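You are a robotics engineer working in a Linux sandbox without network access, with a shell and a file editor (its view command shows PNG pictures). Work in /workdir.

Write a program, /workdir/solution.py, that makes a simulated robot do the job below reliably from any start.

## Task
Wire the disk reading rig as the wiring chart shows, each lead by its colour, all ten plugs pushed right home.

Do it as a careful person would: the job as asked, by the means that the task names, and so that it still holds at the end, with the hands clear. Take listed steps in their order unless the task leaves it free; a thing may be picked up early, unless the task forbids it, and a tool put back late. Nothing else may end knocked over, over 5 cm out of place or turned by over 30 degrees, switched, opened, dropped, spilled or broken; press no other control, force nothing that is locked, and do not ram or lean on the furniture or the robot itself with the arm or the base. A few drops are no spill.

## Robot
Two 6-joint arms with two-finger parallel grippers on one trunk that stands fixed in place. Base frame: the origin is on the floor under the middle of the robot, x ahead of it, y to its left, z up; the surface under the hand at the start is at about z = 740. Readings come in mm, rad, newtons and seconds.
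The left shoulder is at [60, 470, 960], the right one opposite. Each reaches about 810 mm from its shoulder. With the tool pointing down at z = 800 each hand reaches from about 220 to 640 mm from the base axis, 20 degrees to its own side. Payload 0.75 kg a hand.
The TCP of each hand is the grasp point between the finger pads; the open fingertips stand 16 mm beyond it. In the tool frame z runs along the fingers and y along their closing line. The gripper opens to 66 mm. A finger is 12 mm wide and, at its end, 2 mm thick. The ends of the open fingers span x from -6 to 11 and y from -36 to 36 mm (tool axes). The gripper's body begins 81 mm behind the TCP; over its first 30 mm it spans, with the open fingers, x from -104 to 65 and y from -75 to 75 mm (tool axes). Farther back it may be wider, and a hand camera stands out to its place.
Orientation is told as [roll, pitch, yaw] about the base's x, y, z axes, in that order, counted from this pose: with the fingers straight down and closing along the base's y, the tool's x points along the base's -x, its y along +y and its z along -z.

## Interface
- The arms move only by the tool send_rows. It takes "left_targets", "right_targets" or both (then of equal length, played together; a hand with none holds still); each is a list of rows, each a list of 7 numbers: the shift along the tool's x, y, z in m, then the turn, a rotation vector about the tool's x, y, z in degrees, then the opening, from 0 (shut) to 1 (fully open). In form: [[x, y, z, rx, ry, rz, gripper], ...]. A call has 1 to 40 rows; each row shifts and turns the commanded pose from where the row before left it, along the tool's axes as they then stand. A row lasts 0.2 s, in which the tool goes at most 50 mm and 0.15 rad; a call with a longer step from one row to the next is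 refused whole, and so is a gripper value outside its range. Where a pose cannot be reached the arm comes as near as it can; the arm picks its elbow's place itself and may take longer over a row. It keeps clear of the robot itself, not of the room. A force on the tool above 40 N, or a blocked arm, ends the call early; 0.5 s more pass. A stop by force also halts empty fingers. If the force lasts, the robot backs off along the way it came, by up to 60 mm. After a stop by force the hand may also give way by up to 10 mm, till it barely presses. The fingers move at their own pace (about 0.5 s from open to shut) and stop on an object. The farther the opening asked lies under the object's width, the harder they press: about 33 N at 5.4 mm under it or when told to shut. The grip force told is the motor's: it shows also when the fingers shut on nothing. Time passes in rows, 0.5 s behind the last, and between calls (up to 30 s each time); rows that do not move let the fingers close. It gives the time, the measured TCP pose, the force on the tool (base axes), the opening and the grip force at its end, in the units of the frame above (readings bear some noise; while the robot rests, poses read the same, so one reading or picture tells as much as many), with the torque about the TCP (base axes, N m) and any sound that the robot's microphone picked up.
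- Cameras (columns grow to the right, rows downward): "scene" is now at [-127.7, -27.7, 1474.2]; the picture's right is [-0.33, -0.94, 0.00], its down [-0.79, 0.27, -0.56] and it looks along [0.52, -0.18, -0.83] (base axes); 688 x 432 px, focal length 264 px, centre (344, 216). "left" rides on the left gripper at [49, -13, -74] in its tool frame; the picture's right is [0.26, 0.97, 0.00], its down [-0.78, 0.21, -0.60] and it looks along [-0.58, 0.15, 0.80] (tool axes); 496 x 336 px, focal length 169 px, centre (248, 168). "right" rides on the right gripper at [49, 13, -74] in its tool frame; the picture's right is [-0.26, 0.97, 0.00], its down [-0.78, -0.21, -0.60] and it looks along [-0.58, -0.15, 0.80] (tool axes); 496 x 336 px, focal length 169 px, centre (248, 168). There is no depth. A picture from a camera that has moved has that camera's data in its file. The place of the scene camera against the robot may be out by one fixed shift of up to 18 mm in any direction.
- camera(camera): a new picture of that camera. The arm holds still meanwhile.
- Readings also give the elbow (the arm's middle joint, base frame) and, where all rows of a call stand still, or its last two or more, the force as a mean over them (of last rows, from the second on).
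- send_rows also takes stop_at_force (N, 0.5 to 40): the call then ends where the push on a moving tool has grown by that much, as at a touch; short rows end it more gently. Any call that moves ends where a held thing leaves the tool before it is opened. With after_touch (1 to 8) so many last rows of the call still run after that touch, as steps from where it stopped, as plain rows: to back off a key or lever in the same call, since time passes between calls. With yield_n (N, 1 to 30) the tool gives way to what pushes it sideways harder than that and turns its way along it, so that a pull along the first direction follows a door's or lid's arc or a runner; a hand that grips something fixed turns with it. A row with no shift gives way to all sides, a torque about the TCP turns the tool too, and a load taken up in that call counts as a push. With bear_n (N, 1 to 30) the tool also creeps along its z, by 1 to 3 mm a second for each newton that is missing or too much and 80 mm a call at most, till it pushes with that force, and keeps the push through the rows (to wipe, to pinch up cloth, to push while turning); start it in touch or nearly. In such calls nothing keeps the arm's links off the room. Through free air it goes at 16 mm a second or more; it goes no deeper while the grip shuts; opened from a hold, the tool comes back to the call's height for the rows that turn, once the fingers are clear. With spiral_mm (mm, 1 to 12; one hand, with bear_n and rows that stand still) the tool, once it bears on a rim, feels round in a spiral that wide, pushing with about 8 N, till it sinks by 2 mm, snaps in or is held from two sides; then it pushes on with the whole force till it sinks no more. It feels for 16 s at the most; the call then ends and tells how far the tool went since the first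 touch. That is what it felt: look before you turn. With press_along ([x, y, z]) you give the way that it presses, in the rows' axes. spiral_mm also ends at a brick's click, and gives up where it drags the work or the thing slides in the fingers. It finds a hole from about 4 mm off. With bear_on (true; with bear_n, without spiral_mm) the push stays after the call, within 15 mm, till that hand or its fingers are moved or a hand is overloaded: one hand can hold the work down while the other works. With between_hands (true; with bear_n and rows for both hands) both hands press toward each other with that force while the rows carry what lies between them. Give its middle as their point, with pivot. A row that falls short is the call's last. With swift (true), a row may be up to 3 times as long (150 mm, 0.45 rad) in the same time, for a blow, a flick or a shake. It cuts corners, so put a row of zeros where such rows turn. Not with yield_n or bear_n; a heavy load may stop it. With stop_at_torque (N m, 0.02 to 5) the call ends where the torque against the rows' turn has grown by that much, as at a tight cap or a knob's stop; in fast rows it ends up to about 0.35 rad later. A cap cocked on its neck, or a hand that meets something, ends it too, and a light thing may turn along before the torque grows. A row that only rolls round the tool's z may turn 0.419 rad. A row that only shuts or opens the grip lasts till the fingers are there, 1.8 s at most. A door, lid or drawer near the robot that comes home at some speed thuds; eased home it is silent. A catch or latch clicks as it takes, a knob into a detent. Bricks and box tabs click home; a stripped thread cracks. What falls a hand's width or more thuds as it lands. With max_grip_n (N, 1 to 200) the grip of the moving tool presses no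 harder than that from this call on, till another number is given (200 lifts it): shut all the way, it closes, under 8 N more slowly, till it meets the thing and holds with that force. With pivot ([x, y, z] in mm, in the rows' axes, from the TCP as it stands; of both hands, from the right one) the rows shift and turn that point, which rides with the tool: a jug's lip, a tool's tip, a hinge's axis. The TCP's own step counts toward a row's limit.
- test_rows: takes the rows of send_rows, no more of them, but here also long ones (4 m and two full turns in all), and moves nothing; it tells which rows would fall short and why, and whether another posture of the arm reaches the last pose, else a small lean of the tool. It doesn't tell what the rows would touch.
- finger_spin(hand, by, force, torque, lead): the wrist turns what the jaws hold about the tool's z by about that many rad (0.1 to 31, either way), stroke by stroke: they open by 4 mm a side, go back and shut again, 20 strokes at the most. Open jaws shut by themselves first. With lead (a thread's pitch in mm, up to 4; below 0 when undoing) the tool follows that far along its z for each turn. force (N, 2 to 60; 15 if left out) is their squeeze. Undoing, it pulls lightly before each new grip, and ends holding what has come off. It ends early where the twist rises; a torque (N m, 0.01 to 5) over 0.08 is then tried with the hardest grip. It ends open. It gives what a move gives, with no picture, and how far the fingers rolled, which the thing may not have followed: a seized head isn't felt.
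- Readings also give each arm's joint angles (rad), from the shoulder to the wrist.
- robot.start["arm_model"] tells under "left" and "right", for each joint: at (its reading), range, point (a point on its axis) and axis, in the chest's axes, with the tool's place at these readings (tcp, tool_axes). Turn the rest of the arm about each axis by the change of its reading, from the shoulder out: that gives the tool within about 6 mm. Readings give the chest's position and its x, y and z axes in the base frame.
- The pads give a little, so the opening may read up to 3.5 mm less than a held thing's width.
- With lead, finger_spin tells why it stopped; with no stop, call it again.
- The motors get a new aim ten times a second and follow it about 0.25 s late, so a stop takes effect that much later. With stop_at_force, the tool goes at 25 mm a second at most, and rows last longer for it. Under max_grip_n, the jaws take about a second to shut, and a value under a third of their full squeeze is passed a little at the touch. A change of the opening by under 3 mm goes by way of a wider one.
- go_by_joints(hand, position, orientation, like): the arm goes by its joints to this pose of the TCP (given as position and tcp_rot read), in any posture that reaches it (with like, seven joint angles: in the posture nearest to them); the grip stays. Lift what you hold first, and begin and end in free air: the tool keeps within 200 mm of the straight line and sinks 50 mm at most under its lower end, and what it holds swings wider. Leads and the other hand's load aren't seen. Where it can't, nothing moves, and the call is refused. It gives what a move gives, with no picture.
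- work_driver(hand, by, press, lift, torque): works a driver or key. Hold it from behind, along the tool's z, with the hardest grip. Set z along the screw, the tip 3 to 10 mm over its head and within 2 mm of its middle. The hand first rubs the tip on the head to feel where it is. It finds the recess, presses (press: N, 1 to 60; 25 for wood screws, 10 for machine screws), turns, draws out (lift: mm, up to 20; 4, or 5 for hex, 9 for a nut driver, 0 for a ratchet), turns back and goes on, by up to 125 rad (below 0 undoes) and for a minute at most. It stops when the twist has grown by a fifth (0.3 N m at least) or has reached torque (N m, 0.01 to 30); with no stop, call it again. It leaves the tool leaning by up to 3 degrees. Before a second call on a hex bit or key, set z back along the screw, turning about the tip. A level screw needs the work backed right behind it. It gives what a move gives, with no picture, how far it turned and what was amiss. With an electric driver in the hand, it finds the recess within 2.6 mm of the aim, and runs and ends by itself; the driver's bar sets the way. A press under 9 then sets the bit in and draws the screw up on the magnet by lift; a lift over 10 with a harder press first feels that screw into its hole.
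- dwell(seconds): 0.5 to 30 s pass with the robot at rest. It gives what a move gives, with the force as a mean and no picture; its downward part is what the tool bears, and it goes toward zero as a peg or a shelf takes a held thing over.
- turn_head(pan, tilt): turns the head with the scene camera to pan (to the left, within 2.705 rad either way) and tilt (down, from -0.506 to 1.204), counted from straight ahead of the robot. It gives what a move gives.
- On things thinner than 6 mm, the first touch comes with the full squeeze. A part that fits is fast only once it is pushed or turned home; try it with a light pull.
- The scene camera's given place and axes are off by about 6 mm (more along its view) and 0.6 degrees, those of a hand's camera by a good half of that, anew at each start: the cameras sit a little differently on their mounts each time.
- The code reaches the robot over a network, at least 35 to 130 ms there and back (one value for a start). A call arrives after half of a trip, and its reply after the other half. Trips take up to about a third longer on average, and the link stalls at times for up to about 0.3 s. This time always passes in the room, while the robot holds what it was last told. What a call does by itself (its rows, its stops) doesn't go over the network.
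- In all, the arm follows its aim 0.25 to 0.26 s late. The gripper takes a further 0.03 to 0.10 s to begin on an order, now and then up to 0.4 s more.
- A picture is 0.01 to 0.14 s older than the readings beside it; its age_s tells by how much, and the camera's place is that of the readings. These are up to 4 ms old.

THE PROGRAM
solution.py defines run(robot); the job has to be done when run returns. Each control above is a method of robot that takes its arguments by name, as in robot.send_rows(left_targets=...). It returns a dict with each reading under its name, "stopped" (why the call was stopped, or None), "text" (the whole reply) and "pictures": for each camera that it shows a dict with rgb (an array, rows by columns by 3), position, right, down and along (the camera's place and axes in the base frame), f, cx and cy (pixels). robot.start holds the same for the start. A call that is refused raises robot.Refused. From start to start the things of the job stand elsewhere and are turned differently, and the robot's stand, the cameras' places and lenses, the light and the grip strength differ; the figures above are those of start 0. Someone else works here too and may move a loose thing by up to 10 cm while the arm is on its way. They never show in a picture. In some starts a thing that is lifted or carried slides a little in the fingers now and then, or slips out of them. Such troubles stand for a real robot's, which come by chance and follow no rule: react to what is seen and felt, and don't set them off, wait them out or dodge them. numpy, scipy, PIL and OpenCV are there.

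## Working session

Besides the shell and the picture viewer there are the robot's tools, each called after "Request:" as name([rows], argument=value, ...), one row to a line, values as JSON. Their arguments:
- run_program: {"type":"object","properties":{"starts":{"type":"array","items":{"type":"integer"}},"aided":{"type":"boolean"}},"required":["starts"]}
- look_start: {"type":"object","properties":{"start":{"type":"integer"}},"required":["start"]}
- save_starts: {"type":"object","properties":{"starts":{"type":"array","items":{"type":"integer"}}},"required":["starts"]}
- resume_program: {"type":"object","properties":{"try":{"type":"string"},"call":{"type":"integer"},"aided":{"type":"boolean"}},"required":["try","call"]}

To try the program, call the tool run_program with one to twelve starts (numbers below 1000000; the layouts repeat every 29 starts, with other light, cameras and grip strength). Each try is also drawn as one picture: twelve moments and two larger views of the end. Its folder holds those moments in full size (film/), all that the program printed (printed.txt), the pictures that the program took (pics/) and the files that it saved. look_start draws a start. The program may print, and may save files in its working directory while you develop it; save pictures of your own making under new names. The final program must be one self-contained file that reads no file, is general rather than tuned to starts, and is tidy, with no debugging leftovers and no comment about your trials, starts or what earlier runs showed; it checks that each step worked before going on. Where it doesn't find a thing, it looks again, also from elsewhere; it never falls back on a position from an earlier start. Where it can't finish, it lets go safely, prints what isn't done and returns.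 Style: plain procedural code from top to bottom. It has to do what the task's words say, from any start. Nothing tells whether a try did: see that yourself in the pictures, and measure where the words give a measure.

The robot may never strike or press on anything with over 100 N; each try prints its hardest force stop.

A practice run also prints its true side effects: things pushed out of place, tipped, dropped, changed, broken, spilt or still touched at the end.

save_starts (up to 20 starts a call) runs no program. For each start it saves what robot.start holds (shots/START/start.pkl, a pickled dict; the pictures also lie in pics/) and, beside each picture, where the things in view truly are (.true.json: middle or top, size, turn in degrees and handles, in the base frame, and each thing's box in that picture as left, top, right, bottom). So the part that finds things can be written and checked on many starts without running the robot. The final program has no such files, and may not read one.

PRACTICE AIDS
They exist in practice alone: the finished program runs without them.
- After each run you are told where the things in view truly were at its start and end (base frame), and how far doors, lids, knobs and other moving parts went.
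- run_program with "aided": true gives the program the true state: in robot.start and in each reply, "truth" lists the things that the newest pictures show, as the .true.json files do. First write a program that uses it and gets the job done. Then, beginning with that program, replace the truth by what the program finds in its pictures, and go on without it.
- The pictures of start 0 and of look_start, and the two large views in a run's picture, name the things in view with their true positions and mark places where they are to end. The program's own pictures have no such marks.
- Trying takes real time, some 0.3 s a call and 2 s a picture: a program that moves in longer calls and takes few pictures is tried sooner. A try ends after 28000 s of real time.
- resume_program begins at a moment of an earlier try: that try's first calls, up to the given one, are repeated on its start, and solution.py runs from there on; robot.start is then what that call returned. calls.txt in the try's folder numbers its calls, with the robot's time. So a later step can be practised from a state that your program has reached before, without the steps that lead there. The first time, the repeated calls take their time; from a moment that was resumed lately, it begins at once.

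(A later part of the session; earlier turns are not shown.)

```bash
cd /workdir && cat src/d_plug.py
```

```text
# ---------------------------------------------------------------- plugs in a picture
# A plug's frame: the origin is where the metal tip leaves the body, x runs along the tip and z up.

PLUGS = {  # the body's length, width and height, its corners' radius and the tip's length
    "yellow": (30.3, 14.0, 13.0, 2.3, 12.5),
    "blue": (31.7, 16.7, 10.3, 2.0, 9.5),
    "grey": (32.5, 20.5, 12.3, 2.1, 8.5),
    "black": (29.6, 11.8, 11.8, 3.0, 10.5),
    "red": (29.6, 11.8, 11.8, 3.0, 10.5),
}
CABLE, LINKS = 4.0, 28  # a cable's thickness, and a good half of its length in steps of 6 mm
CONTRASTS = {  # by what shares a cable is brighter than the wood in red, green and blue, where it shows thin and thick
    "yellow": ((0.0, 0.0, -0.33), (0.16, 0.16, -0.48)),
    "blue": ((-0.42, -0.32, 0.08), (-0.6, -0.3, 0.55)),
    "grey": ((-0.17, -0.07, 0.11), (-0.05, 0.1, 0.42)),
    "black": ((-0.5, -0.5, -0.52), (-0.75, -0.72, -0.66)),
    "red": ((-0.16, -0.42, -0.42), (0.04, -0.58, -0.52)),
}
LEAD_AREA = np.array([(-330, -450), (-3, 372)])  # the corners of the table's part in front of the devices
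CORNERS = np.array([(x, y, z) for x in (-1, 1) for y in (-1, 1) for z in (-1, 1)])
OCTANT = unit(np.array([(x, y, 3 - x - y) for x in range(4) for y in range(4 - x)], float))
RING = np.array([(0, np.cos(a), np.sin(a)) for a in np.arange(16) * np.pi / 8])


def cone(x0, radius0, x1, radius1):
    return np.r_[RING * radius0 + [x0, 0, 0], RING * radius1 + [x1, 0, 0]]


def plug_parts(colour):
    """Points whose hulls are the body, the boot and the start of the cable."""
    length, width, height, radius, _ = PLUGS[colour]
    body = CORNERS[:, None] * (np.array([length, width, height]) / 2 - radius + radius * OCTANT)
    return [body.reshape(-1, 3) - [length / 2, 0, 0], cone(-length, 3.9, -length - 13, 2.3),
            cone(-length - 13, 2, -length - 24, 2)]


def on_level(picture, pixels, height):
    """Where the lines of sight through these pixels come down to that height."""
    camera = picture["camera"]
    flat = (pixels + 0.5 - np.array([picture["cx"], picture["cy"]])) / picture["f"]
    rays = flat @ camera[:3, :2].T + camera[:3, 2]
    return camera[:3, 3] + rays * (height - camera[2, 3]) / np.minimum(rays[..., 2:], -1e-3)


def likeness(picture, colour):
    """From 0 to 1 for each pixel, how like the lead's colour it is. The table serves as white card."""
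    if "tones" not in picture:
        logs = np.log(blur(picture["rgb"], 0.6) + 10)
        spots = on_level(picture, np.indices(logs.shape[:2])[::-1].transpose(1, 2, 0), 0)
        table = (abs(spots[..., 0] + 130) < 120) & (abs(spots[..., 1]) < 350) & (picture["fingers"] == 0)
        wood = np.median(logs[table], axis=0) if table.sum() > 500 else np.log([200, 170, 120])
        picture["tones"] = (logs - wood).astype(np.float32)
    r, g, b = np.moveaxis(picture["tones"], -1, 0)
    tests = {
        "yellow": [(g - b - 0.3) / 0.5, (0.6 - r + g) / 0.3],
        "blue": [(b - r - 0.85) / 0.4],
        "grey": [(b - r - 0.12) / 0.2, (1.05 - b + r) / 0.25, (g + 1.0) / 0.3, (0.15 - r + g) / 0.1],
        "black": [(-r - 0.55) / 0.35, (-b - 0.1) / 0.3, (0.5 - r + g) / 0.2, (0.5 - g + b) / 0.2],
        "red": [(r - g - 0.25) / 0.4],
        "wood": [(0.25 - abs(r - g)) / 0.1, (0.3 - abs(b - r)) / 0.15, (g + 1.1) / 0.3],
    }
    like = np.clip(np.min(tests[colour], axis=0), 0, 1)
    if colour == "black":  # the fingers and the faces are as dark, but brown or green
        like *= 0.5 + 0.5 * np.clip(np.minimum((b - r - 0.12) / 0.15, (0.28 + r + b - 2 * g) / 0.14), 0, 1)
    return like


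def outline_points(picture, plug, parts):
    """Points of the plug, in its own frame, that lie on its outline, and their normals in the picture."""
    pixels = [project(picture, apply(inverse(picture["camera"]) @ plug, part)).astype(np.float32) for part in parts]
    hulls = [cv2.convexHull(p, returnPoints=False)[:, 0] for p in pixels]
    found = []
    for own, other in ((0, 1), (1, 0)):
        loop = np.r_[hulls[own], hulls[own][0]]
        sides = np.diff(pixels[own][loop], axis=0)
        run = np.r_[0, np.cumsum(np.linalg.norm(sides, axis=1))]
        for at in np.arange(0, run[-1], max(1.0, run[-1] / 110)):
            k = np.searchsorted(run, at, "right") - 1
            share = (at - run[k]) / (run[k + 1] - run[k])
            point = parts[own][loop[k]] * (1 - share) + parts[own][loop[k + 1]] * share
            pixel = (pixels[own][loop[k]] + share * sides[k]).tolist()
            covered = cv2.pointPolygonTest(pixels[other][hulls[other]], pixel, True) > -1.5
            if not covered and point[0] > parts[1][:, 0].min() + 1:
                found.append([*point, sides[k, 1], -sides[k, 0], 0.4 if own else 1])
    found = np.reshape(found, (-1, 6))
    return found[:, :3], unit(found[:, 3:5]), found[:, 5]


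def behind_fingers(picture, points):
    """Which of these points the fingers hide from the picture's camera."""
    if "tool" not in picture:
        return np.zeros(len(points), bool)
    ends, eye = apply(inverse(picture["tool"]), points), (inverse(picture["tool"]) @ picture["camera"])[:3, 3]
    x, y, z = (ends + np.linspace(0.02, 0.6, 30)[:, None, None] * (eye - ends)).T
    rise = 16.5 - z
    inside = (rise > 0) & (x > -6 - 0.37 * rise) & (x < 6 + 0.18 * rise) & (abs(y) > picture["width"] / 2 + 0.11 * rise)
    masked = sample(picture["fingers"], project(picture, apply(inverse(picture["camera"]), points))) > 0
    return np.where(np.linalg.norm(ends - [0, 0, 16], axis=1) < 36, inside.any(1), masked)


def fit_plug(picture, colour, plug, prior, reaches=(4, 2.5, 2)):
    """Fit a plug's outline to the picture, from a pose near it, with the prior in the plug's axes.

    Gives the pose, the share of the outline that is in view and the share of that which fits.
    """
    parts, like, image = plug_parts(colour), likeness(picture, colour), blur(picture["rgb"], 0.6)
    to_camera = inverse(picture["camera"])
    middle = pose((-PLUGS[colour][0] / 2, 0, 0))
    state = np.zeros(6)

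    def placed(s):
        return plug @ middle @ nudge(s) @ inverse(middle)

    for reach in reaches:
        points, normals, worth = outline_points(picture, placed(state), parts)
        pixels = project(picture, apply(to_camera @ placed(state), points))
        seen = in_picture(picture, pixels, 3) & ~behind_fingers(picture, apply(placed(state), points))
        if seen.sum() < 8:
            return plug, 0.0, 0.0
        steps = np.arange(-reach, reach + 0.1, 0.5)
        across = normals[:, None]
        line = pixels[:, None] + steps[:, None] * across
        change = np.linalg.norm(sample(image, line + 0.7 * across) - sample(image, line - 0.7 * across), axis=-1)
        border = sample(like, line - 1.4 * across) - sample(like, line + 1.4 * across)
        offsets, heights = peak_offsets(change * np.clip(border / 0.4, 0, 1), steps)
        weights = np.clip(heights / (6 if colour == "black" else 12), 0, 1) * seen
        state, _ = robust_step(
            lambda s: ((project(picture, apply(to_camera @ placed(s), points)) - pixels) * normals).sum(1) - offsets,
            state, weights * worth / 8, max(0.3, reach / 7), prior)
    fits = (abs(offsets) < 1.2) & (weights > 0.4)
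    return placed(state), np.average(seen, weights=worth), np.average(fits, weights=worth * seen)


def lying_plugs(picture, colour, reach=330):
    """The plugs of a colour that lie on the table in view: (pose, quality) pairs, the best first."""
    length, width, height, _, tip = PLUGS[colour]
    camera, cell, half = picture["camera"], 1.5, 40
    ticks = np.arange(-reach, reach, cell)
    ground = np.stack(np.meshgrid(ticks + camera[0, 3], ticks + camera[1, 3], height / 2), -1)[:, :, 0]
    pixels = project(picture, apply(inverse(camera), ground))
    seen = in_picture(picture, pixels) & (sample(picture["fingers"], pixels) == 0) & (ground[..., 0] < -3)
    seen &= apply(inverse(camera), ground)[..., 2] > 20
    like = sample(likeness(picture, colour), pixels) * seen
    votes = np.pad((2 * like - 1) * seen, 2 * half).astype(np.float32)
    thick = blur(like, 4 / cell)
    thick[blur(sample(likeness(picture, "wood"), pixels) * seen, 10) < 0.2 * blur(seen, 10)] = 0
    thick[np.linalg.norm(ground - camera[:3, 3], axis=-1) > 3.5 * camera[2, 3]] = 0
    thick[np.any((ground[..., :2] < LEAD_AREA[0]) | (ground[..., :2] > LEAD_AREA[1]), axis=-1)] = 0
    parts = [part + [length / 2, 0, 0] for part in plug_parts(colour)]
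    metal = CORNERS * [tip / 2, width / 2 - 2, 2.5] + [(length + tip) / 2, 0, 0]
    found = []
    for _ in range(14):
        row, column = np.unravel_index(thick.argmax(), thick.shape)
        if thick[row, column] < 0.55:
            break
        cv2.circle(thick, (int(column), int(row)), int(16 / cell), 0, -1)
        around = votes[row + half - 8:row + 3 * half + 9, column + half - 8:column + 3 * half + 9]
        best = (0.0, None)
        for yaw in np.radians(np.arange(0, 360, 8)):
            there = pose(ground[row, column], turn((0, 0, yaw)))
            masks = np.zeros((4, 2 * half + 1, 2 * half + 1), np.uint8)
            for mask, part in zip(masks, parts + [metal]):
                rays = apply(there, part) - camera[:3, 3]
                spots = camera[:3, 3] + rays * (height / 2 - camera[2, 3]) / rays[:, 2:]
                fill_hull(mask, (spots - there[:3, 3])[:, :2] / cell + half)
            tail = (masks[1] | masks[2]) > masks[0]
            rim = cv2.dilate(masks.max(0), np.ones((7, 7), np.uint8)) > masks[:4 if colour == "grey" else 3].max(0)
            stamp = 0.4 * masks[0] / masks[0].sum() + 0.15 * tail / max(tail.sum(), 1) - 0.45 * rim / rim.sum()
            _, score, _, at = cv2.minMaxLoc(cv2.matchTemplate(around, stamp.astype(np.float32), cv2.TM_CCORR))
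            score *= 1 if np.cos(yaw) > -0.2 else 0.85  # plugs seldom point away from the devices
            if score > best[0]:
                best = (score, pose((*(np.array(at) - 8) * cell, 0)) @ there @ pose((length / 2, 0, 0)))
        if best[0] > 0.4:
            plug, in_view, fitting = fit_plug(picture, colour, best[1], within(4, 4, 0.3, 1, 1, 8))
            found.append((plug, min(1, in_view / 0.8) * fitting * best[0]))
    kept = []
    for plug, quality in sorted(found, key=lambda pair: -pair[1]):
        middles = [apply(p, (-length / 2, 0, 0)) for p in [plug] + [other for other, _ in kept]]
        if quality > 0.2 and all(np.linalg.norm(m - middles[0]) > 11 for m in middles[1:]):
            kept.append((plug, quality))
    return kept


def seen_at(picture, image, points, unseen):
    """An image's values at points over the table, or the given value where the picture doesn't show the table."""
    pixels = project(picture, apply(inverse(picture["camera"]), points))
    seen = in_picture(picture, pixels) & (sample(picture["fingers"], pixels) == 0)
    return np.where(seen & (on_level(picture, pixels, 0)[..., 0] < -6), sample(image, pixels), unseen)


def cable_maps(picture):
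    """For each colour, from 0 to 1 for each pixel, how like that cable it stands out from the wood around it."""
    if "cables" not in picture:
        image = blur(picture["rgb"], 0.6) + 5
        wood = (likeness(picture, "wood") * np.exp(3 * np.minimum(picture["tones"][..., 1], 0)) + 1e-6)[..., None]
        contrast = image * blur(wood, 7)[..., None] / blur(image * wood, 7) - 1
        likes = np.clip([np.max([1.15 - 1.5 * np.linalg.norm(contrast - usual, axis=-1) / np.linalg.norm(usual)
                                 for usual in np.linspace(*ends, 4)], axis=0) for ends in CONTRASTS.values()], 0, 1)
        margins = np.clip(1.3 * (likes - np.sort(likes, axis=0)[-2]), 0, 1)
        picture["cables"] = {colour: blur(margin, 0.7) for colour, margin in zip(CONTRASTS, margins)}
    return picture["cables"]


def follow_cable(picture, colour, plug):
    """Poses 6 mm apart along a lying plug's half of the cable, their x toward the plug, and how plainly each shows.

    Many smooth courses are followed at once, so that the best one bridges places where the cable is hidden.
    """
    lines, bends = cable_maps(picture)[colour], np.linspace(-0.6, 0.6, 25)
    starts = apply(plug, [(-PLUGS[colour][0] - 13, y, 0) for y in range(-4, 5)])
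    courses = np.c_[starts, np.full(9, turn_vector(plug)[2]), np.ones(9)][:, None]
    scores = -np.linspace(-0.7, 0.7, 9) ** 2
    for k in range(LINKS):
        x, y, _, heading, _ = courses[:, -1].T[..., None]
        heading = heading + bends
        ends = np.dstack([x - 6 * np.cos(heading), y - 6 * np.sin(heading), np.full_like(heading, max(2.5, 6 - k))])
        plain = seen_at(picture, lines, np.array([ends, (ends + courses[:, -1:, :3]) / 2]), 0.15).mean(0)
        totals = (scores[:, None] + plain - 4 * bends ** 2).ravel()
        steps = np.dstack([ends, heading, plain]).reshape(-1, 5)
        order = np.argsort(-totals)[:4000]
        cells = np.round(steps[order][:, [0, 1, 3]] / [1.5, 1.5, 0.12]) @ [1e6, 1e3, 1]
        kept = order[np.sort(np.unique(cells, return_index=True)[1])[:500]]
        courses, scores = np.concatenate([courses[kept // len(bends)], steps[kept, None]], axis=1), totals[kept]
    course = courses[0, 1:1 + np.argmax(np.cumsum(courses[0, :, 4] - 0.25))]
    return [pose(step[:3], turn((0, 0, step[3]))) for step in course], course[:, 4]


def study(picture, colour, plug):
    """A lying plug as seen: with its cable, and with a map of what else there is on the table."""
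    _, width, height, _, tip = PLUGS[colour]
    cable, plain = follow_cable(picture, colour, plug)
    parts = [apply(plug, part) for part in plug_parts(colour)[:2] + [CORNERS * [tip, width / 2 - 1, height / 2 - 1]]]
    parts += [apply(link, cone(7, 2.5, -1, 2.5)) for link, shown in zip(cable, plain) if shown > 0.3]
    body, own = np.zeros((2, *picture["fingers"].shape), np.uint8)
    for mask, part in [(body, parts[0])] + [(own, part) for part in parts]:
        fill_hull(mask, project(picture, apply(inverse(picture["camera"]), part)))
    likes = {other: likeness(picture, other) for other in PLUGS}
    dark_lines = cv2.morphologyEx(picture["tones"][..., 1], cv2.MORPH_BLACKHAT, np.ones((9, 9), np.uint8))
    beside = np.maximum(3 * np.max(list(likes.values()), axis=0) - 1, 5 * dark_lines - 2)
    alike = ("grey", "black") if colour in ("grey", "black") else (colour,)
    on_top = 3 * (np.max([like for other, like in likes.items() if other not in alike], axis=0) - likes[colour]) - 1
    edge = np.ones((5, 5), np.uint8)
    clutter = np.clip(beside * (1 - cv2.dilate(own, edge)) + on_top * cv2.erode(body, edge), 0, 1)
    return SimpleNamespace(colour=colour, plug=plug, picture=picture, cable=cable, plain=plain, clutter=clutter)


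def clutter_in(seen, frame, first, last, half_width):
    """How many square mm of a patch of the table, given in that frame, have something else on or over them."""
    patch = [(x, y, 0) for x in np.arange(first, last, 1.5) for y in np.arange(-half_width, half_width, 1.5)]
    spots = apply(frame, patch) * [1, 1, 0]
    return 2.25 * max(seen_at(seen.picture, seen.clutter, spots + [0, 0, z], 0.03).sum() for z in (3, 12))


def cover(seen):
    length, width, _, _, tip = PLUGS[seen.colour]
    return clutter_in(seen, seen.plug, -length, tip, width / 2)


def course_of(seen):
    """Points 2 mm apart along a seen plug and its cable. The last three for each link belong to the cable."""
    body = apply(seen.plug, [(-back, 0, 2) for back in np.arange(6, PLUGS[seen.colour][0] + 13, 2)])
    return np.concatenate([body] + [apply(link, [(4, 0, 0), (2, 0, 0), (0, 0, 0)]) for link in seen.cable])


def lies_under(seen, colour, count=None):
    """Whether a cable of that colour passes over a seen plug's course, or over so many of its first points."""
    maps = cable_maps(seen.picture)
    return seen_at(seen.picture, maps[colour] - maps[seen.colour], course_of(seen)[:count], 0).max() > 0.33


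def gaps(points, others):
    """How far, as seen from above and up to 30 mm, each of the points is from the nearest of the others."""
    return np.linalg.norm((points[:, None] - others)[..., :2], axis=-1).min(axis=1, initial=30)


def cable_aside(picture, colour, tool):
    """How far along the closing line of a tool's pose a cable lies from its fingertips, or None."""
    steps = np.arange(-9, 9.1, 0.5)
    points = apply(tool, [[(x, y + side, 16) for x in range(-6, 9, 2) for side in (-1.5, 0, 1.5)] for y in steps])
    scores = seen_at(picture, likeness(picture, colour), points * [1, 1, 0] + [0, 0, 3], 0).mean(1) - abs(steps) / 100
    return steps[scores.argmax()] if scores.max() > 0.15 else None
```

```bash
cd /workdir && cat src/f_arm.py src/g_setup.py
```

```text
# ---------------------------------------------------------------- the arms
# "read" poses are the motors' in the base frame; "true" poses are the tool's in the rig's frame.

DOWN = np.diag([-1.0, 1.0, -1.0])
JOINTS = [0, 1, 3, 4, 5, 6]
FULL_OPENING = 66.0
# How far each joint's aim has to lead it against its friction, going down and going up.
LEADS = np.array([(-3, 3), (-25, 13), (-9, 8), (-3, 3), (-4, 4), (-3, 3)]) / 1000
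LOCAL_ERROR = np.r_[1.5, 1.5, 1.5, np.radians([0.6, 0.6, 0.6])]


def leaning(tilt):
    """The tool's axes with the fingers leaning forward by so many degrees."""
    return turn((0, -np.radians(tilt), 0)) @ DOWN


def new_arm(robot, name):
    model = robot.start["arm_model"][name]
    chest = np.array(robot.start["chest position"], float)
    arm = SimpleNamespace(
        robot=robot, name=name, opening=FULL_OPENING, rig=pose((0, 0, TABLE_Z)), heard="", parked=False,
        zero=np.array(model["at"])[JOINTS], limits=np.array(model["range"])[JOINTS],
        points=np.array(model["point"])[JOINTS] + chest, axes=unit(np.array(model["axis"], float)[JOINTS]),
        tool=pose(model["tcp"] + chest, Rotation.from_matrix(np.array(model["tool_axes"]).T).as_matrix()),
        error=np.zeros(54),
        doubt=np.diag(np.r_[LOCAL_ERROR, 20, 20, 5, 0.003, 0.003, 0.03, 3, 3, 3, 0.04, 0.04, 0.04,
                            np.full(36, 0.012)] ** 2))
    take_reading(arm, robot.start)
    arm.aim, arm.fixed_at = pose(arm.read[:3, 3], DOWN), arm.joints
    arm.mount = inverse(arm.read) @ given_camera(robot.start["pictures"][name])
    return arm


def forward(arm, joints):
    """The read pose at these joint angles, and its Jacobian."""
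    frame, axes, points = np.eye(4), [], []
    for axis, point, angle in zip(arm.axes, arm.points, joints - arm.zero):
        axes.append(frame[:3, :3] @ axis)
        points.append(apply(frame, point))
        rotation = turn(axis * angle)
        frame = frame @ pose(point - rotation @ point, rotation)
    tool = frame @ arm.tool
    return tool, np.r_[np.cross(axes, tool[:3, 3] - points).T, np.transpose(axes)]


def difference(goal, start):
    return np.r_[goal[:3, 3] - start[:3, 3], turn_vector(goal[:3, :3] @ start[:3, :3].T)]


def solve_joints(arm, goal, joints):
    """Joint angles near the given ones for a read pose, or None where it is out of reach."""
    for _ in range(40):
        tool, jacobian = forward(arm, joints)
        step = np.linalg.lstsq(jacobian, difference(goal, tool), rcond=None)[0]
        joints = joints + step * min(1, 0.4 / (abs(step).max() + 1e-12))
        joints[2] = max(joints[2], 0.05)
        if abs(step).max() < 1e-6:
            return joints
    return None


def take_reading(arm, reply):
    axes = Rotation.from_euler("xyz", reply[arm.name + "_tcp_rot"]).as_matrix() @ DOWN
    arm.read = pose(reply[arm.name + "_position"], axes)
    told = np.array(reply[arm.name + "_joint angles"])[JOINTS]
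    exact = solve_joints(arm, arm.read, told)
    arm.joints = told if exact is None else exact
    arm.width = reply[arm.name + "_grip_width"]
    arm.force = np.array(reply[arm.name + "_ft_force"], float)
    arm.heard += str(reply.get("heard") or "")


def error_terms(arm, joints):
    """The matrix that turns an arm's error values into the step from its read pose to its true one.

    They are: a part that fades as the arm moves, the rig's misplacement, an offset that rides with
    the tool, and joint errors that vary with the posture.
    """
    tool, jacobian = forward(arm, joints)
    tool = inverse(arm.rig) @ tool
    misplaced = np.eye(6)
    misplaced[:3, 3:] = np.cross(np.eye(3), tool[:3, 3]).T
    jacobian = np.kron(np.eye(2), arm.rig[:3, :3].T) @ jacobian
    posture = np.r_[1, 2 * (tool[2, :3] - [-0.5, 0, -0.87]), joints[1] - 0.5, joints[3] + 0.5]
    return np.c_[np.eye(6), misplaced, np.kron(np.eye(2), tool[:3, :3]), np.kron(posture, jacobian)]


def true_pose(arm):
    return shifted(inverse(arm.rig) @ arm.read, error_terms(arm, arm.joints) @ arm.error)


def joints_for(arm, goal):
    """The joint readings at which the tool truly stands at the goal, the wrist bent its usual way, or None."""
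    wrist = apply(arm.rig @ goal, (0, 0, -200)) - arm.points[1]
    waist = np.arctan2(-SIDE[arm.name] * wrist[1], wrist[0])
    joints = np.array([waist, 0.6, 1.2, 0, 1.3, waist])
    for _ in range(3):
        joints = solve_joints(arm, arm.rig @ shifted(goal, -error_terms(arm, joints) @ arm.error), joints)
        if joints is None:
            return None
        if joints[4] < 0:
            joints[3:] = joints[3] + np.pi, -joints[4], joints[5] + np.pi
        joints = (joints + np.pi) % (2 * np.pi) - np.pi
    return joints if np.all((joints > arm.limits[:, 0] + 0.05) & (joints < arm.limits[:, 1] - 0.05)) else None


def path(arm, start, goal, speed):
    """Read poses one row apart between two sets of joint angles, at that many mm a second.

    The tool goes straight, and turns as evenly moving joints would turn it.
    """
    way = difference(forward(arm, goal)[0], arm.aim)
    length = max(np.linalg.norm(way[:3]), 300 * np.linalg.norm(way[3:]))
    shares = np.linspace(0, 1, int(max(length / (0.2 * speed), np.linalg.norm(goal - start) / 0.17)) + 2)
    while True:
        aims = [pose(arm.aim[:3, 3] + s * way[:3], forward(arm, start + s * (goal - start))[0][:3, :3]) for s in shares]
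        if all(np.linalg.norm(difference(a, b)[3:]) < 0.14 for a, b in zip(aims, aims[1:])):
            return aims[1:]
        shares = np.linspace(0, 1, len(shares) + 1)


def send(arm, aims, **options):
    """Lead the arm's aim through read poses. False if the robot stopped on the way."""
    for first in range(0, len(aims), 40):
        part = aims[first:first + 40]
        steps = [inverse(before) @ aim for before, aim in zip([arm.aim] + part, part)]
        rows = [[*(step[:3, 3] / 1000).tolist(), *np.degrees(turn_vector(step)).tolist(), arm.opening / FULL_OPENING]
                for step in steps]
        reply = arm.robot.send_rows(**{arm.name + "_targets": rows}, **options)
        take_reading(arm, reply)
        arm.aim = part[-1]
        if reply["stopped"] or "out of reach" in reply["text"]:
            arm.aim = arm.read
            return False
    return True


def drive(arm, joints, speed):
    """Bring the joints to these readings, aiming beyond them by what their friction takes.

    Rows are steps from the robot's aim, which is not told. Where the joints come to rest corrects
    the belief about it.
    """
    start = solve_joints(arm, arm.aim, arm.joints)
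    if start is None:
        start, arm.aim = arm.joints, forward(arm, arm.joints)[0]
    moving = abs(joints - arm.joints) > 0.001
    aimed = np.where(moving, joints + np.where(joints < arm.joints, *LEADS.T), start)
    aims = path(arm, start, aimed, speed)
    went = send(arm, aims + aims[-1:])
    if went and np.linalg.norm(arm.force) < 12:
        short = (joints - arm.joints) * moving
        arm.aim = forward(arm, aimed - short + 0.5 * np.clip(short, -0.015, 0.015))[0]
    return went


def travel(arm, goal, speed=150):
    joints = joints_for(arm, goal)
    return joints is not None and drive(arm, joints, speed)


def set_opening(arm, opening):
    arm.opening = float(opening)
    return send(arm, [arm.aim] * 3)


def take_picture(arm, camera):
    reply = arm.robot.camera(camera=camera)
    arm.heard += str(reply.get("heard") or "")
    return reply["pictures"][camera]


def look(arm):
    """A hand's picture with its camera's true pose. Lettering in it refines the arm's error values."""
    picture = take_picture(arm, arm.name)
    picture["fingers"] = finger_mask(picture, arm.mount, arm.width, 2)
    keep = np.ones(len(arm.error))
    keep[:6] = np.exp(-0.01 - np.linalg.norm(arm.joints - arm.fixed_at) / 0.6)
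    arm.error, arm.doubt, arm.fixed_at = arm.error * keep, arm.doubt * np.outer(keep, keep), arm.joints
    arm.doubt[:6, :6] += np.diag(LOCAL_ERROR ** 2 * (1 - keep[:6] ** 2))
    terms = error_terms(arm, arm.joints)
    spread = terms @ arm.doubt @ terms.T
    prior = np.linalg.inv(spread)
    reach = 2 * np.sqrt(np.trace(spread[:3, :3]) + true_pose(arm)[0, 3] ** 2 * np.trace(spread[4:, 4:]))
    fit = fit_to_faces(picture, true_pose(arm), arm.mount, picture["fingers"], prior, reach)
    if fit:
        gain = arm.doubt @ terms.T @ prior
        arm.error = arm.error + gain @ fit[0]
        arm.doubt = arm.doubt - gain @ (spread - np.linalg.inv(fit[1])) @ gain.T
        arm.doubt = (arm.doubt + arm.doubt.T) / 2
    picture.update(located=bool(fit), tool=true_pose(arm), camera=true_pose(arm) @ arm.mount, width=arm.width)
    return picture


# ---------------------------------------------------------------- getting ready

class GiveUp(Exception):
    """Something that the whole job depends on has failed."""


def park(arm, tilt=60):
    """Take the hand up and out to its own side."""
    goal = pose((400, 330 * SIDE[arm.name], TABLE_Z + 310), leaning(tilt))
    joints = solve_joints(arm, goal, np.array([0.7, -0.3, 2.2, -1.0, 0.7, 1.4]))
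    arm.parked = drive(arm, joints, 220) or drive(arm, joints, 120)


def calibrate_camera(arm):
    """Find how the hand's camera truly sits on the tool from the fingers in its pictures."""
    fits = []
    for tilt in (60, 75, 35):
        shots = []
        arm.opening = 50
        park(arm, tilt)
        for opening in (50, 12):
            set_opening(arm, opening)
            shots.append((take_picture(arm, arm.name), arm.width))
        fits.append(fit_mount(shots, arm.mount))
        if fits[-1][1] > 0.65:
            break
    arm.mount, share = max(fits, key=lambda fit: fit[1])
    return share > 0.4


def locate_rig(robot, arms):
    """Find the row of devices with the scene camera, turning the head where it isn't seen."""
    for pan, tilt in ((0.0, 0.9), (0.4, 0.75), (-0.4, 0.75)):
        robot.turn_head(pan=pan, tilt=tilt)
        rig, match = find_rig(take_picture(arms[0], "scene"))
        if match > 0.55:
            for arm in arms:
                arm.rig = rig
            return True
    return False


def get_ready(robot, arms):
    if not all([calibrate_camera(arm) for arm in arms]):
        raise GiveUp("a hand's camera doesn't show its fingers")
    if not locate_rig(robot, arms):
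        raise GiveUp("the row of devices isn't to be seen")


def call_in(arms, arm):
    """Make this the arm at work: the other one parks, and this one gets its bearings on the rig."""
    for other in arms:
        if other is not arm:
            withdraw(other)
    if not arm.parked:
        return True
    arm.parked, arm.opening = False, FULL_OPENING
    for x, y, z, tilt in ((-110, 190, 150, 30), (-90, 110, 120, 25), (-130, 250, 120, 15)):
        if travel(arm, pose((x, y * SIDE[arm.name], z), leaning(tilt)), 220) and look(arm)["located"]:
            return True
    park(arm)
    return False


def rise(arm, height):
    """Take the hand up to that height, and a little back where it is close to the faces or to its full reach."""
    tool = true_pose(arm)
    up = height - tool[2, 3]
    for back in (np.clip(tool[0, 3] + 75, 0, 20), 30, 60):
        if up < 5 or travel(arm, pose((-back, 0, up)) @ tool, 60 if tool[2, 3] < 80 else 120):
            return


def withdraw(arm):
    if not arm.parked:
        rise(arm, 160)
        park(arm)
```

```bash
cd /workdir && sed -n 1,400p src/h_job.py
```

```text
# ---------------------------------------------------------------- choosing a hand and a hold
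# A "spot" is where the fingertips go and a "hold" is the tool's pose, both in a plug's frame.

WIRING = {  # as the chart shows it; from right to left, so that no finished lead hangs over waiting plugs
    "red": ("screen 12 V", "supply 12 V"),
    "black": ("computer 19 V", "supply 19 V"),
    "grey": ("computer VIDEO", "screen VIDEO"),
    "blue": ("dock DATA", "computer FAST"),
    "yellow": ("switch 2", "computer NET"),
}
LEAD_OF = {socket: colour for colour, sockets in WIRING.items() for socket in sockets}
CARRY_Z = 62.0
RAKE_OPENING = 5.0
# The least depth (mm) and the most skew (degrees) with which a plug may show in a picture and count as home.
LIMITS, LIMITS_ONCE_PRESSED = (-0.7, 2.1), (-1.2, 4.0)
BODY_FRONT, BODY_MIDDLE, BODY_REAR = 11.0, 15.0, 21.0
AWAY = np.array([-0.26, 0, -0.97])  # in the tool's axes: the way on which the fingers sweep no further room
# Boxes as their lowest and highest corners: the devices, the disk in its dock, the monitor and the table.
OBSTACLES = np.array([[(0, y - w / 2, 0), (d, y + w / 2, h)] for y, w, d, h in (v["box"] for v in DEVICES.values())]
                     + [[(40, 125, 0), (80, 221, 130)], [(45, -236, 0), (60, -118, 159)],
                        [(-900, -900, -900), (900, 900, 0)]])
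# The hand in the tool's frame: the bracket, the rail, the camera and the fingers' knuckles.
HAND_BOXES = [[(-108, -24, -125), (-50, 24, -81)], [(-40, -75, -111), (30, 75, -81)],
              [(42, -26, -95), (66, 26, -70)], [(-28, -44, -60), (20, 44, -40)]]
HAND_POINTS = np.concatenate([np.stack(np.meshgrid(*np.linspace(low, high, 7).T), -1).reshape(-1, 3)
                              for low, high in HAND_BOXES])


def home(socket, out=0.0):
    """The pose of a plug in that socket, or so many mm in front of there."""
    return pose((-out, SOCKETS[socket][0], SOCKET_Z))


def apart(one, other):
    return np.linalg.norm((one - other)[:3, 3])


def body_spot(colour, back=BODY_REAR, lift=2.0):
    """The spot so far back from the body's front and so far above its underside."""
    return pose((-back, 0, lift - PLUGS[colour][2] / 2))


def hold_at(spot, tilt):
    return spot @ pose((0, 0, 5.2 * np.sin(np.radians(tilt))), leaning(tilt)) @ pose((0, 0, -16))


def on_cable(hold):
    return np.linalg.norm(apply(hold, (0, 0, 16))) > 2 * BODY_MIDDLE


def clearance(tool):
    points = apply(tool, HAND_POINTS)[:, None]
    return np.linalg.norm(points - np.clip(points, OBSTACLES[:, 0], OBSTACLES[:, 1]), axis=-1).min()


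def hanging_cable(colour, y):
    """Points of the arc in which a lead hangs from its socket at y, as far as it is well above the table."""
    middle = np.mean([SOCKETS[socket][0] for socket in WIRING[colour]])
    out = np.linspace(0, 0.72, 15)
    return np.c_[-44 - (150 - abs(y - middle) / 2) * out, middle + (y - middle) * (1 - out ** 2) ** 0.35,
                 SOCKET_Z - 36 * out ** 2]


def plug_points(plugs, but=None):
    """Points all over these (colour, pose) plugs and their hanging cables, leaving out the plug at the pose but."""
    points = [np.zeros((0, 3))]
    for colour, plug in plugs:
        length, width, height, _, tip = PLUGS[colour]
        if but is None or apart(plug, but) > 11:
            body = [(x, y * width / 2, z * height / 2) for x in np.linspace(-length, 0, 6) for _, y, z in CORNERS[:4]]
            points.append(apply(plug, body + [(x, 0, 3) for x in (tip, -length - 7, -length - 14, -length - 21)]))
            if plug[2, 3] == SOCKET_Z:
                points.append(hanging_cable(colour, plug[1, 3]))
    return np.concatenate(points)


def plugged(sockets):
    return [(LEAD_OF[socket], home(socket)) for socket in sockets]


def on_table(plugs):
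    return [(colour, plug) for colour, plug in plugs if plug[2, 3] < SOCKET_Z / 2]


def room_around(colour, plug, points):
    return gaps(plug_points([(colour, plug)]), points).min()


def crowding(tool, opening, points):
    """A cost for how near the points are to the wedge that the fingers fill. Their backs may ease hanging cable aside."""
    x, y, z = apply(inverse(tool), points).T
    up = 16 - z
    give = 0.4 * up * np.clip((-40 - points[:, 0]) / 30, 0, 1) * (points[:, 2] > SOCKET_Z / 2)
    ends = np.max([-up, x - 5.2 - 0.18 * up, -x - 5.2 - 0.37 * up], axis=0)
    sides = abs(y) - opening / 2 - 2 - 0.46 * up
    room, untouched = (np.maximum(ends, sides + eased).min(initial=9) for eased in (give, 0))
    return ((9 - room) / 3) ** 2 + (room - untouched) / 2 if room > 2.5 else np.inf


def strain(arm, *tools):
    """A cost for how near these poses bring the arm to its full reach, a straight wrist or an obstacle."""
    worst = 0.0
    for tool in tools:
        room = clearance(tool)
        joints = joints_for(arm, tool) if room > 5 else None
        if joints is None or joints[2] < 0.25 or joints[4] < 0.1:
            return np.inf
        parts = [(0.85 - joints[2]) / 0.2, (0.45 - joints[4]) / 0.15, (abs(joints[3]) - 1.4) / 0.5, (16 - room) / 5]
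        worst = max(worst, np.sum(np.maximum(parts, 0) ** 2))
    return worst


def strain_on_table(arm, tool):
    return strain(arm, tool, tool @ pose(70 * AWAY))


def can_push(arm, socket, hold, beyond):
    """The fingers must stay off the face, and the soft arm has to aim beyond it to push."""
    fingers = apply(home(socket) @ hold, [(-5.2, 0, 16), (-19, 0, -21)])
    clear = fingers[:, 0].max() < -2 and clearance(home(socket) @ hold) > 3
    return clear and joints_for(arm, home(socket, -beyond) @ hold) is not None


def strain_at_socket(arm, socket, hold):
    for cost, beyond in ((0, 14), (8, 7)):
        if can_push(arm, socket, hold, beyond):
            return cost + strain(arm, home(socket) @ hold, home(socket, 35) @ hold)
    return np.inf


def cheapest_first(options):
    return sorted([option for option in options if option[0] < np.inf], key=lambda option: option[0])


def ways_in(job, socket):
    """The (cost, arm, tilt) with which a plug can be pushed into this socket."""
    spot = body_spot(LEAD_OF[socket])
    return cheapest_first(
        (strain_at_socket(arm, socket, hold_at(spot, tilt)) + ((tilt - 22) / 15) ** 2 + 0.5 * arm.parked, arm, tilt)
        for arm in job.arms for tilt in range(15, 52, 3))


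def body_grips(seen, wary):
    """(cost, spot, opening) on a plug's body. Near other cables, or if wary, the fingertips stay above cable height."""
    options = []
    for back in (BODY_FRONT, BODY_MIDDLE, BODY_REAR):
        for cost, spare in ((2 * wary, 14), (0.7, 8)):
            opening = PLUGS[seen.colour][1] + spare
            clutter = clutter_in(seen, seen.plug, -back - 9, -back + 7, opening / 2 + 3)
            spot = body_spot(seen.colour, back, 4.7 if wary or clutter > 12 else 2)
            options.append((cost + clutter / 10 + abs(back - BODY_MIDDLE) / 3, spot, opening))
    return options


def cable_grips(seen, best, count):
    """(cost, spot, opening) on so many first links of a plug's cable, of which one is the best to hold."""
    return [(2 + abs(k - best) / 3 + clutter_in(seen, link, -9, 7, 11) / 5,
             inverse(seen.plug) @ link @ pose((0, 0, 0.3 - link[2, 3])), CABLE + 12)
            for k, link in enumerate(seen.cable[:count]) if seen.plain[k] > 0.35]


def links_to_pull(job, seen):
    """How many links of a plug's cable may be pulled. Beyond a lead that it is draped over, the plug would catch."""
    course, count = course_of(seen), 13
    for colour, plug in plugged(job.filled):
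        close = np.flatnonzero(gaps(course, plug_points([(colour, plug)])) < 8)
        if colour != seen.colour and len(close) and not lies_under(seen, colour, close[0] + 18):
            count = min(count, max(0, len(seen.cable) - (len(course) - close[0]) // 3))
    return count


def lead_over_mate(seen, others, y):
    """How far y lies from the lead's other loose plug, counted toward this plug's side of it."""
    mates = [plug[1, 3] for colour, plug in on_table(others) if colour == seen.colour and apart(plug, seen.plug) > 11]
    return min([(y - mate) * np.sign(seen.plug[1, 3] - mate) for mate in mates], default=np.inf)


def choose_grip(job, pairs, others, wary):
    """The best (seen plug, socket, arm, hold, opening) for any of the (seen plug, socket) pairs, or None."""
    options = []
    for seen, socket in pairs:
        near, grips = plug_points(others, seen.plug), body_grips(seen, wary)
        detour = apart(home(socket), seen.plug) / 100 + max(0, 60 - lead_over_mate(seen, others, SOCKETS[socket][0])) / 8
        base = detour + cover(seen) / 10
        for cost, arm, tilt in ways_in(job, socket):
            for extra, spot, opening in grips:
                hold = hold_at(spot, tilt)
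                extra += crowding(seen.plug @ hold, opening, near) + wary * max(0, 33 - tilt) / 8
                options.append((base + cost + extra, seen, socket, arm, hold, opening))
    least, best = np.inf, None
    for cost, seen, socket, arm, hold, opening in cheapest_first(options):
        if cost < least:
            cost += strain_on_table(arm, seen.plug @ hold) + strain_at_socket(arm, socket, hold) / 2
        if cost < least:
            least, best = cost, (seen, socket, arm, hold, opening)
    return best


def free_places(job, seen, others):
    """(cost, pose) of places on the table to which a plug could be shifted."""
    colour, plug = seen.colour, seen.plug
    bare = np.maximum(likeness(seen.picture, "wood"), likeness(seen.picture, colour))
    patch = [(x, y, 0) for x in range(-36, 9, 4) for y in range(-18, 19, 2)]
    near = plug_points(others, plug)
    anchors = [home(socket, 45) for socket in WIRING[colour] if socket in job.filled]
    options = []
    for x in (-70, -90, -110, -135, -160):
        for y in plug[1, 3] + np.arange(-195, 196, 15):
            for heading in np.r_[np.radians([0, -20, 20, -45, 45]), turn_vector(plug)[2]]:
                place = pose((x, y, plug[2, 3]), turn((0, 0, heading)))
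                slack = all(apart(place, anchor) < 205 for anchor in anchors)
                if slack and apart(place, plug) > 25 and abs(y) < 330 and lead_over_mate(seen, others, y) > 25:
                    step = difference(place, plug)
                    cost = np.linalg.norm(step[:3]) / 50 + abs(step[5]) + abs(heading)
                    cost += 12 * (1 - seen_at(seen.picture, bare, apply(place, patch), 0.85).mean())
                    options.append((cost + ((30 - room_around(colour, place, near)) / 10) ** 2, place))
    return cheapest_first(options)


def retaking(arm, tilt, seen, place, near):
    """A cost for taking a plug up from a new place, from which its cable may pull it some way back."""
    hold = hold_at(body_spot(seen.colour), tilt)
    sprung = pose(place[:3, 3] + 20 * unit((seen.plug - place)[:3, 3]), seen.plug[:3, :3])
    return (strain_on_table(arm, place @ hold) + min(4, strain(arm, sprung @ hold))
            + crowding(place @ hold, PLUGS[seen.colour][1] + 9, near))


def choose_move(job, seen, sockets, others, spots):
    """The best (arm, hold, opening, place) to shift a plug to where it can be taken to one of the sockets, or None."""
    near, grips = plug_points(others, seen.plug), []
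    hanging = plug_points(plugged(job.filled))
    near_now = np.r_[hanging, plug_points(on_table(others), seen.plug)]
    for cost, spot, opening in spots:
        for tilt in range(0, 41, 10):
            hold = hold_at(spot, tilt)
            extra = ((tilt - 18) / 15) ** 2 + crowding(seen.plug @ hold, opening, near_now)
            grips += [(cost + extra + 2 * strain_on_table(arm, seen.plug @ hold), arm, hold, opening)
                      for arm in job.arms if extra < np.inf]
    grips = cheapest_first(grips)
    takers = cheapest_first(way for socket in sockets for way in ways_in(job, socket))[:5:2]
    least, best = 45, None
    for cost, place in free_places(job, seen, others) if grips and takers else []:
        if cost + grips[0][0] > least - 1.5:
            break
        cost += min(12, *(extra - takers[0][0] + retaking(arm, tilt, seen, place, near) for extra, arm, tilt in takers))
        step = inverse(seen.plug) @ place
        for extra, arm, hold, opening in grips:
            bending = max(0, step[0, 3] + 15) / 10 + abs(turn_vector(step)[2]) * (apart(hold, np.eye(4)) / 45) ** 2
            extra += cost + bending * on_cable(hold)
            if extra < least - 0.5:
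                way = [pose(s * (seen.plug - place)[:3, 3]) @ place @ hold for s in (0, 0.3, 0.6) if on_cable(hold)]
                extra += 2 * strain_on_table(arm, place @ hold) + sum(crowding(t, CABLE, hanging) for t in way)
            if extra < least - 0.5:
                least, best = extra, (arm, hold, opening, place)
    return best


def easiest(job, options):
    """Of (cost, tool poses, more) options, the best once an arm's strain is counted: (arm, poses, more) or None."""
    least, best = np.inf, None
    for cost, tools, more in cheapest_first(options)[:150]:
        for arm in job.arms if cost < least - 0.5 else []:
            total = cost + arm.parked + sum(strain_on_table(arm, tool) for tool in tools)
            if total < least:
                least, best = total, (arm, tools, more)
    return best


def choose_rake(job, seen, others):
    """The best way for the fingertips to push a plug to where there is more room: (arm, poses, place) or None."""
    colour, plug, body = seen.colour, seen.plug, PLUGS[seen.colour][1]
    near, own = plug_points(others, plug), plug_points([(colour, plug)])
    options = []
    for angle, length in product(np.radians(range(90, 271, 15)), (25, 50)):
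        way = turn((0, 0, angle)) @ [length, 0, 0]
        place = pose(way) @ plug
        cost = min(8, crowding(place @ hold_at(body_spot(colour), 20), body + 9, near))
        cost += max(0, place[0, 3] + 85) / 4 + ((30 - room_around(colour, place, near)) / 10) ** 2
        for (back, width), heading, tilt in product(((10, body), (20, body), (38, 2)), (-0.5, 0, 0.5), (8, 18, 28)):
            start = apply(plug, (-back, 0, 4.7 - plug[2, 3])) - (width / 2 + 17) * unit(way)
            if start[0] < -9 and place[0, 3] > -180:
                first = hold_at(pose(start, turn((0, 0, heading))), tilt)
                tools = [pose(s * (way + 9 * unit(way))) @ first for s in np.linspace(0, 1, 6)]
                extra = max(crowding(tool, RAKE_OPENING, near) for tool in tools) + crowding(first, RAKE_OPENING, own)
                options.append((cost + extra + abs(back - 20) / 10 + abs(heading) + tilt / 15, tools[::5], place))
    return easiest(job, options)


def choose_swing(job, upper, lower, others):
    """The best way to swing a lead's loop round its plugs, off another: (arm, poses, (plug, hold, opening)) or None."""
    course, below = (np.concatenate([course_of(seen) for seen in lead]) for lead in (upper, lower))
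    pivot = pose(np.mean([apply(seen.plug, (-BODY_MIDDLE, 0, 0)) for seen in upper], axis=0))
    near, hanging = plug_points(others), plug_points(plugged(job.filled))
    swings = []
    for angle, aside in product(np.radians(range(-70, 71, 10)), range(-60, 61, 20)):
        swing = pose((0, aside, 0)) @ pivot @ pose(axes=turn((0, 0, angle))) @ inverse(pivot)
        room = gaps(apply(swing, course), np.r_[below, hanging]).min()
        if room > 10:
            heading = turn_vector(swing @ upper[0].plug)[2]
            swings.append((abs(angle) + abs(aside) / 40 + 2 * heading ** 2 + (30 - room) / 20, swing))
    options = []
    for (cost, swing), seen, tilt in product(cheapest_first(swings)[:3], upper, (0, 15)):
        for extra, spot, opening in cable_grips(seen, 20, LINKS):
            hold = hold_at(spot, tilt)
            tools = [seen.plug @ hold, swing @ seen.plug @ hold]
            extra += crowding(tools[0], opening, near) + crowding(pose((0, 0, 12)) @ tools[1], opening, near)
            options.append((cost + extra, tools, (seen.plug, hold, opening)))
    return easiest(job, options) if gaps(course, below).min() < 4 else None


# ---------------------------------------------------------------- looking for plugs

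def view_from(arm, x, y, z, lean=16):
    """A picture with the hand at that place, or as near to it as this arm gets."""
    rise(arm, 90)
    arm.opening = FULL_OPENING
    for aside in range(0, 400, 20):
        for tilt in sorted((0, 8, 16, 26, 34), key=lambda tilt: abs(tilt - lean)):
            tool = pose((x - min(aside, 40), y + aside * SIDE[arm.name], z), leaning(tilt))
            if strain(arm, tool) < 2:
                travel(arm, tool, 180)
                return look(arm)
    return look(arm)


def view(job, x, y, z, lean=16):
    """A picture from that place by the hand on that side, or by the one at work if it is near enough."""
    side = apply(job.arms[0].rig, (x, y, z))[1]
    for arm in sorted(job.arms, key=lambda a: 160 * a.parked - side * SIDE[a.name]):
        if call_in(job.arms, arm):
            return view_from(arm, x, y, z, lean)
    raise GiveUp("neither hand's camera finds the devices")


def overview(job, plug):
    """A picture from so high above a lying plug's cable that the whole lead shows."""
    x, y, _ = apply(plug, (-100, 0, 0))
    return view(job, np.clip(x, -240, -150), y, 175, 0)


def survey(job, colour, count):
    """That many loose plugs of a lead as seen, from left to right.

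    It looks first where the lead was last seen, then all along the table.
    """
    hint = job.hints[colour]
    places = [hint] + sorted([(x, y) for x in (-70, -200) for y in range(-330, 331, 110)],
                             key=lambda place: np.hypot(*np.subtract(place, hint)))
    found, visited = [], []
    while places and len(visited) < 18:
        if sum(quality > (0.46 if len(visited) < 3 else 0.3) for quality, _, _ in found) >= count:
            break
        x, y = places.pop(0)
        if all(np.hypot(x - a, y - b) > 30 for a, b in visited):
            visited.append((x, y))
            picture = view(job, min(x - 40, -105), y, 140)
            for plug, quality in lying_plugs(picture, colour)[:3][::-1]:
                middle = plug @ pose((-BODY_MIDDLE, 0, 0))
                same = [apart(middle, other @ pose((-BODY_MIDDLE, 0, 0))) < 12 for _, other, _ in found]
                if all(quality > old[0] for old, twin in zip(found, same) if twin):
                    found = [old for old, twin in zip(found, same) if not twin] + [(quality, plug, picture)]
                    places = [middle[:2, 3]] * int(quality <= 0.46) + places
    found = sorted(found, key=lambda entry: -entry[0])[:count]
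    return sorted([study(picture, colour, plug) for _, plug, picture in found], key=lambda seen: -seen.plug[1, 3])


def plugs_around(job, pictures, known):
    """The (colour, pose) of the plugs in the sockets, of one lead's seen plugs and of the others in these pictures."""
    others = plugged(job.filled) + [(seen.colour, seen.plug) for seen in known]
    for colour, sockets in WIRING.items():
        loose = len(set(sockets) - job.filled)
        if loose and colour != known[0].colour:
            found = [plug for picture in {id(p): p for p in pictures}.values()
                     for plug, quality in lying_plugs(picture, colour)[:loose] if quality > 0.3]
            others += [(colour, plug) for plug in found]
            if found:
                job.hints[colour] = np.mean(found, axis=0)[:2, 3]
    return others


def front_edge(picture, colour, plug):
    """How far ahead of where this pose has it the body's top ends in the picture."""
    _, _, height, radius, _ = PLUGS[colour]
    steps = np.arange(-5.5, 3.6, 0.25)
    top = [[(x - 0.3 * radius, y, height / 2 - 0.3 * radius) for y in np.linspace(-2.5, 2.5, 5)] for x in steps]
    tones = sample(blur(picture["rgb"], 0.6), project(picture, apply(inverse(picture["camera"]) @ plug, top))).mean(1)
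    return peak_offsets(np.linalg.norm(tones[4:] - tones[:-4], axis=1)[None], steps[2:-2])[0][0]


def in_socket(picture, socket):
    """The pose of the right plug as the picture shows it in this socket, or None."""
    play = within(3, 0.7, 0.4, 1, 1.3, 2)
    for out in (1.2, 5, 10):
        plug, in_view, fitting = fit_plug(picture, LEAD_OF[socket], home(socket, out), play, (4, 2.5, 2, 2))
        if in_view * fitting > 0.55:
            seated = pose((0, plug[1, 3], SOCKET_Z), plug[:3, :3])
            return pose((min(front_edge(picture, LEAD_OF[socket], seated), plug[0, 3] + 0.8), 0, 0)) @ seated
    return None
```

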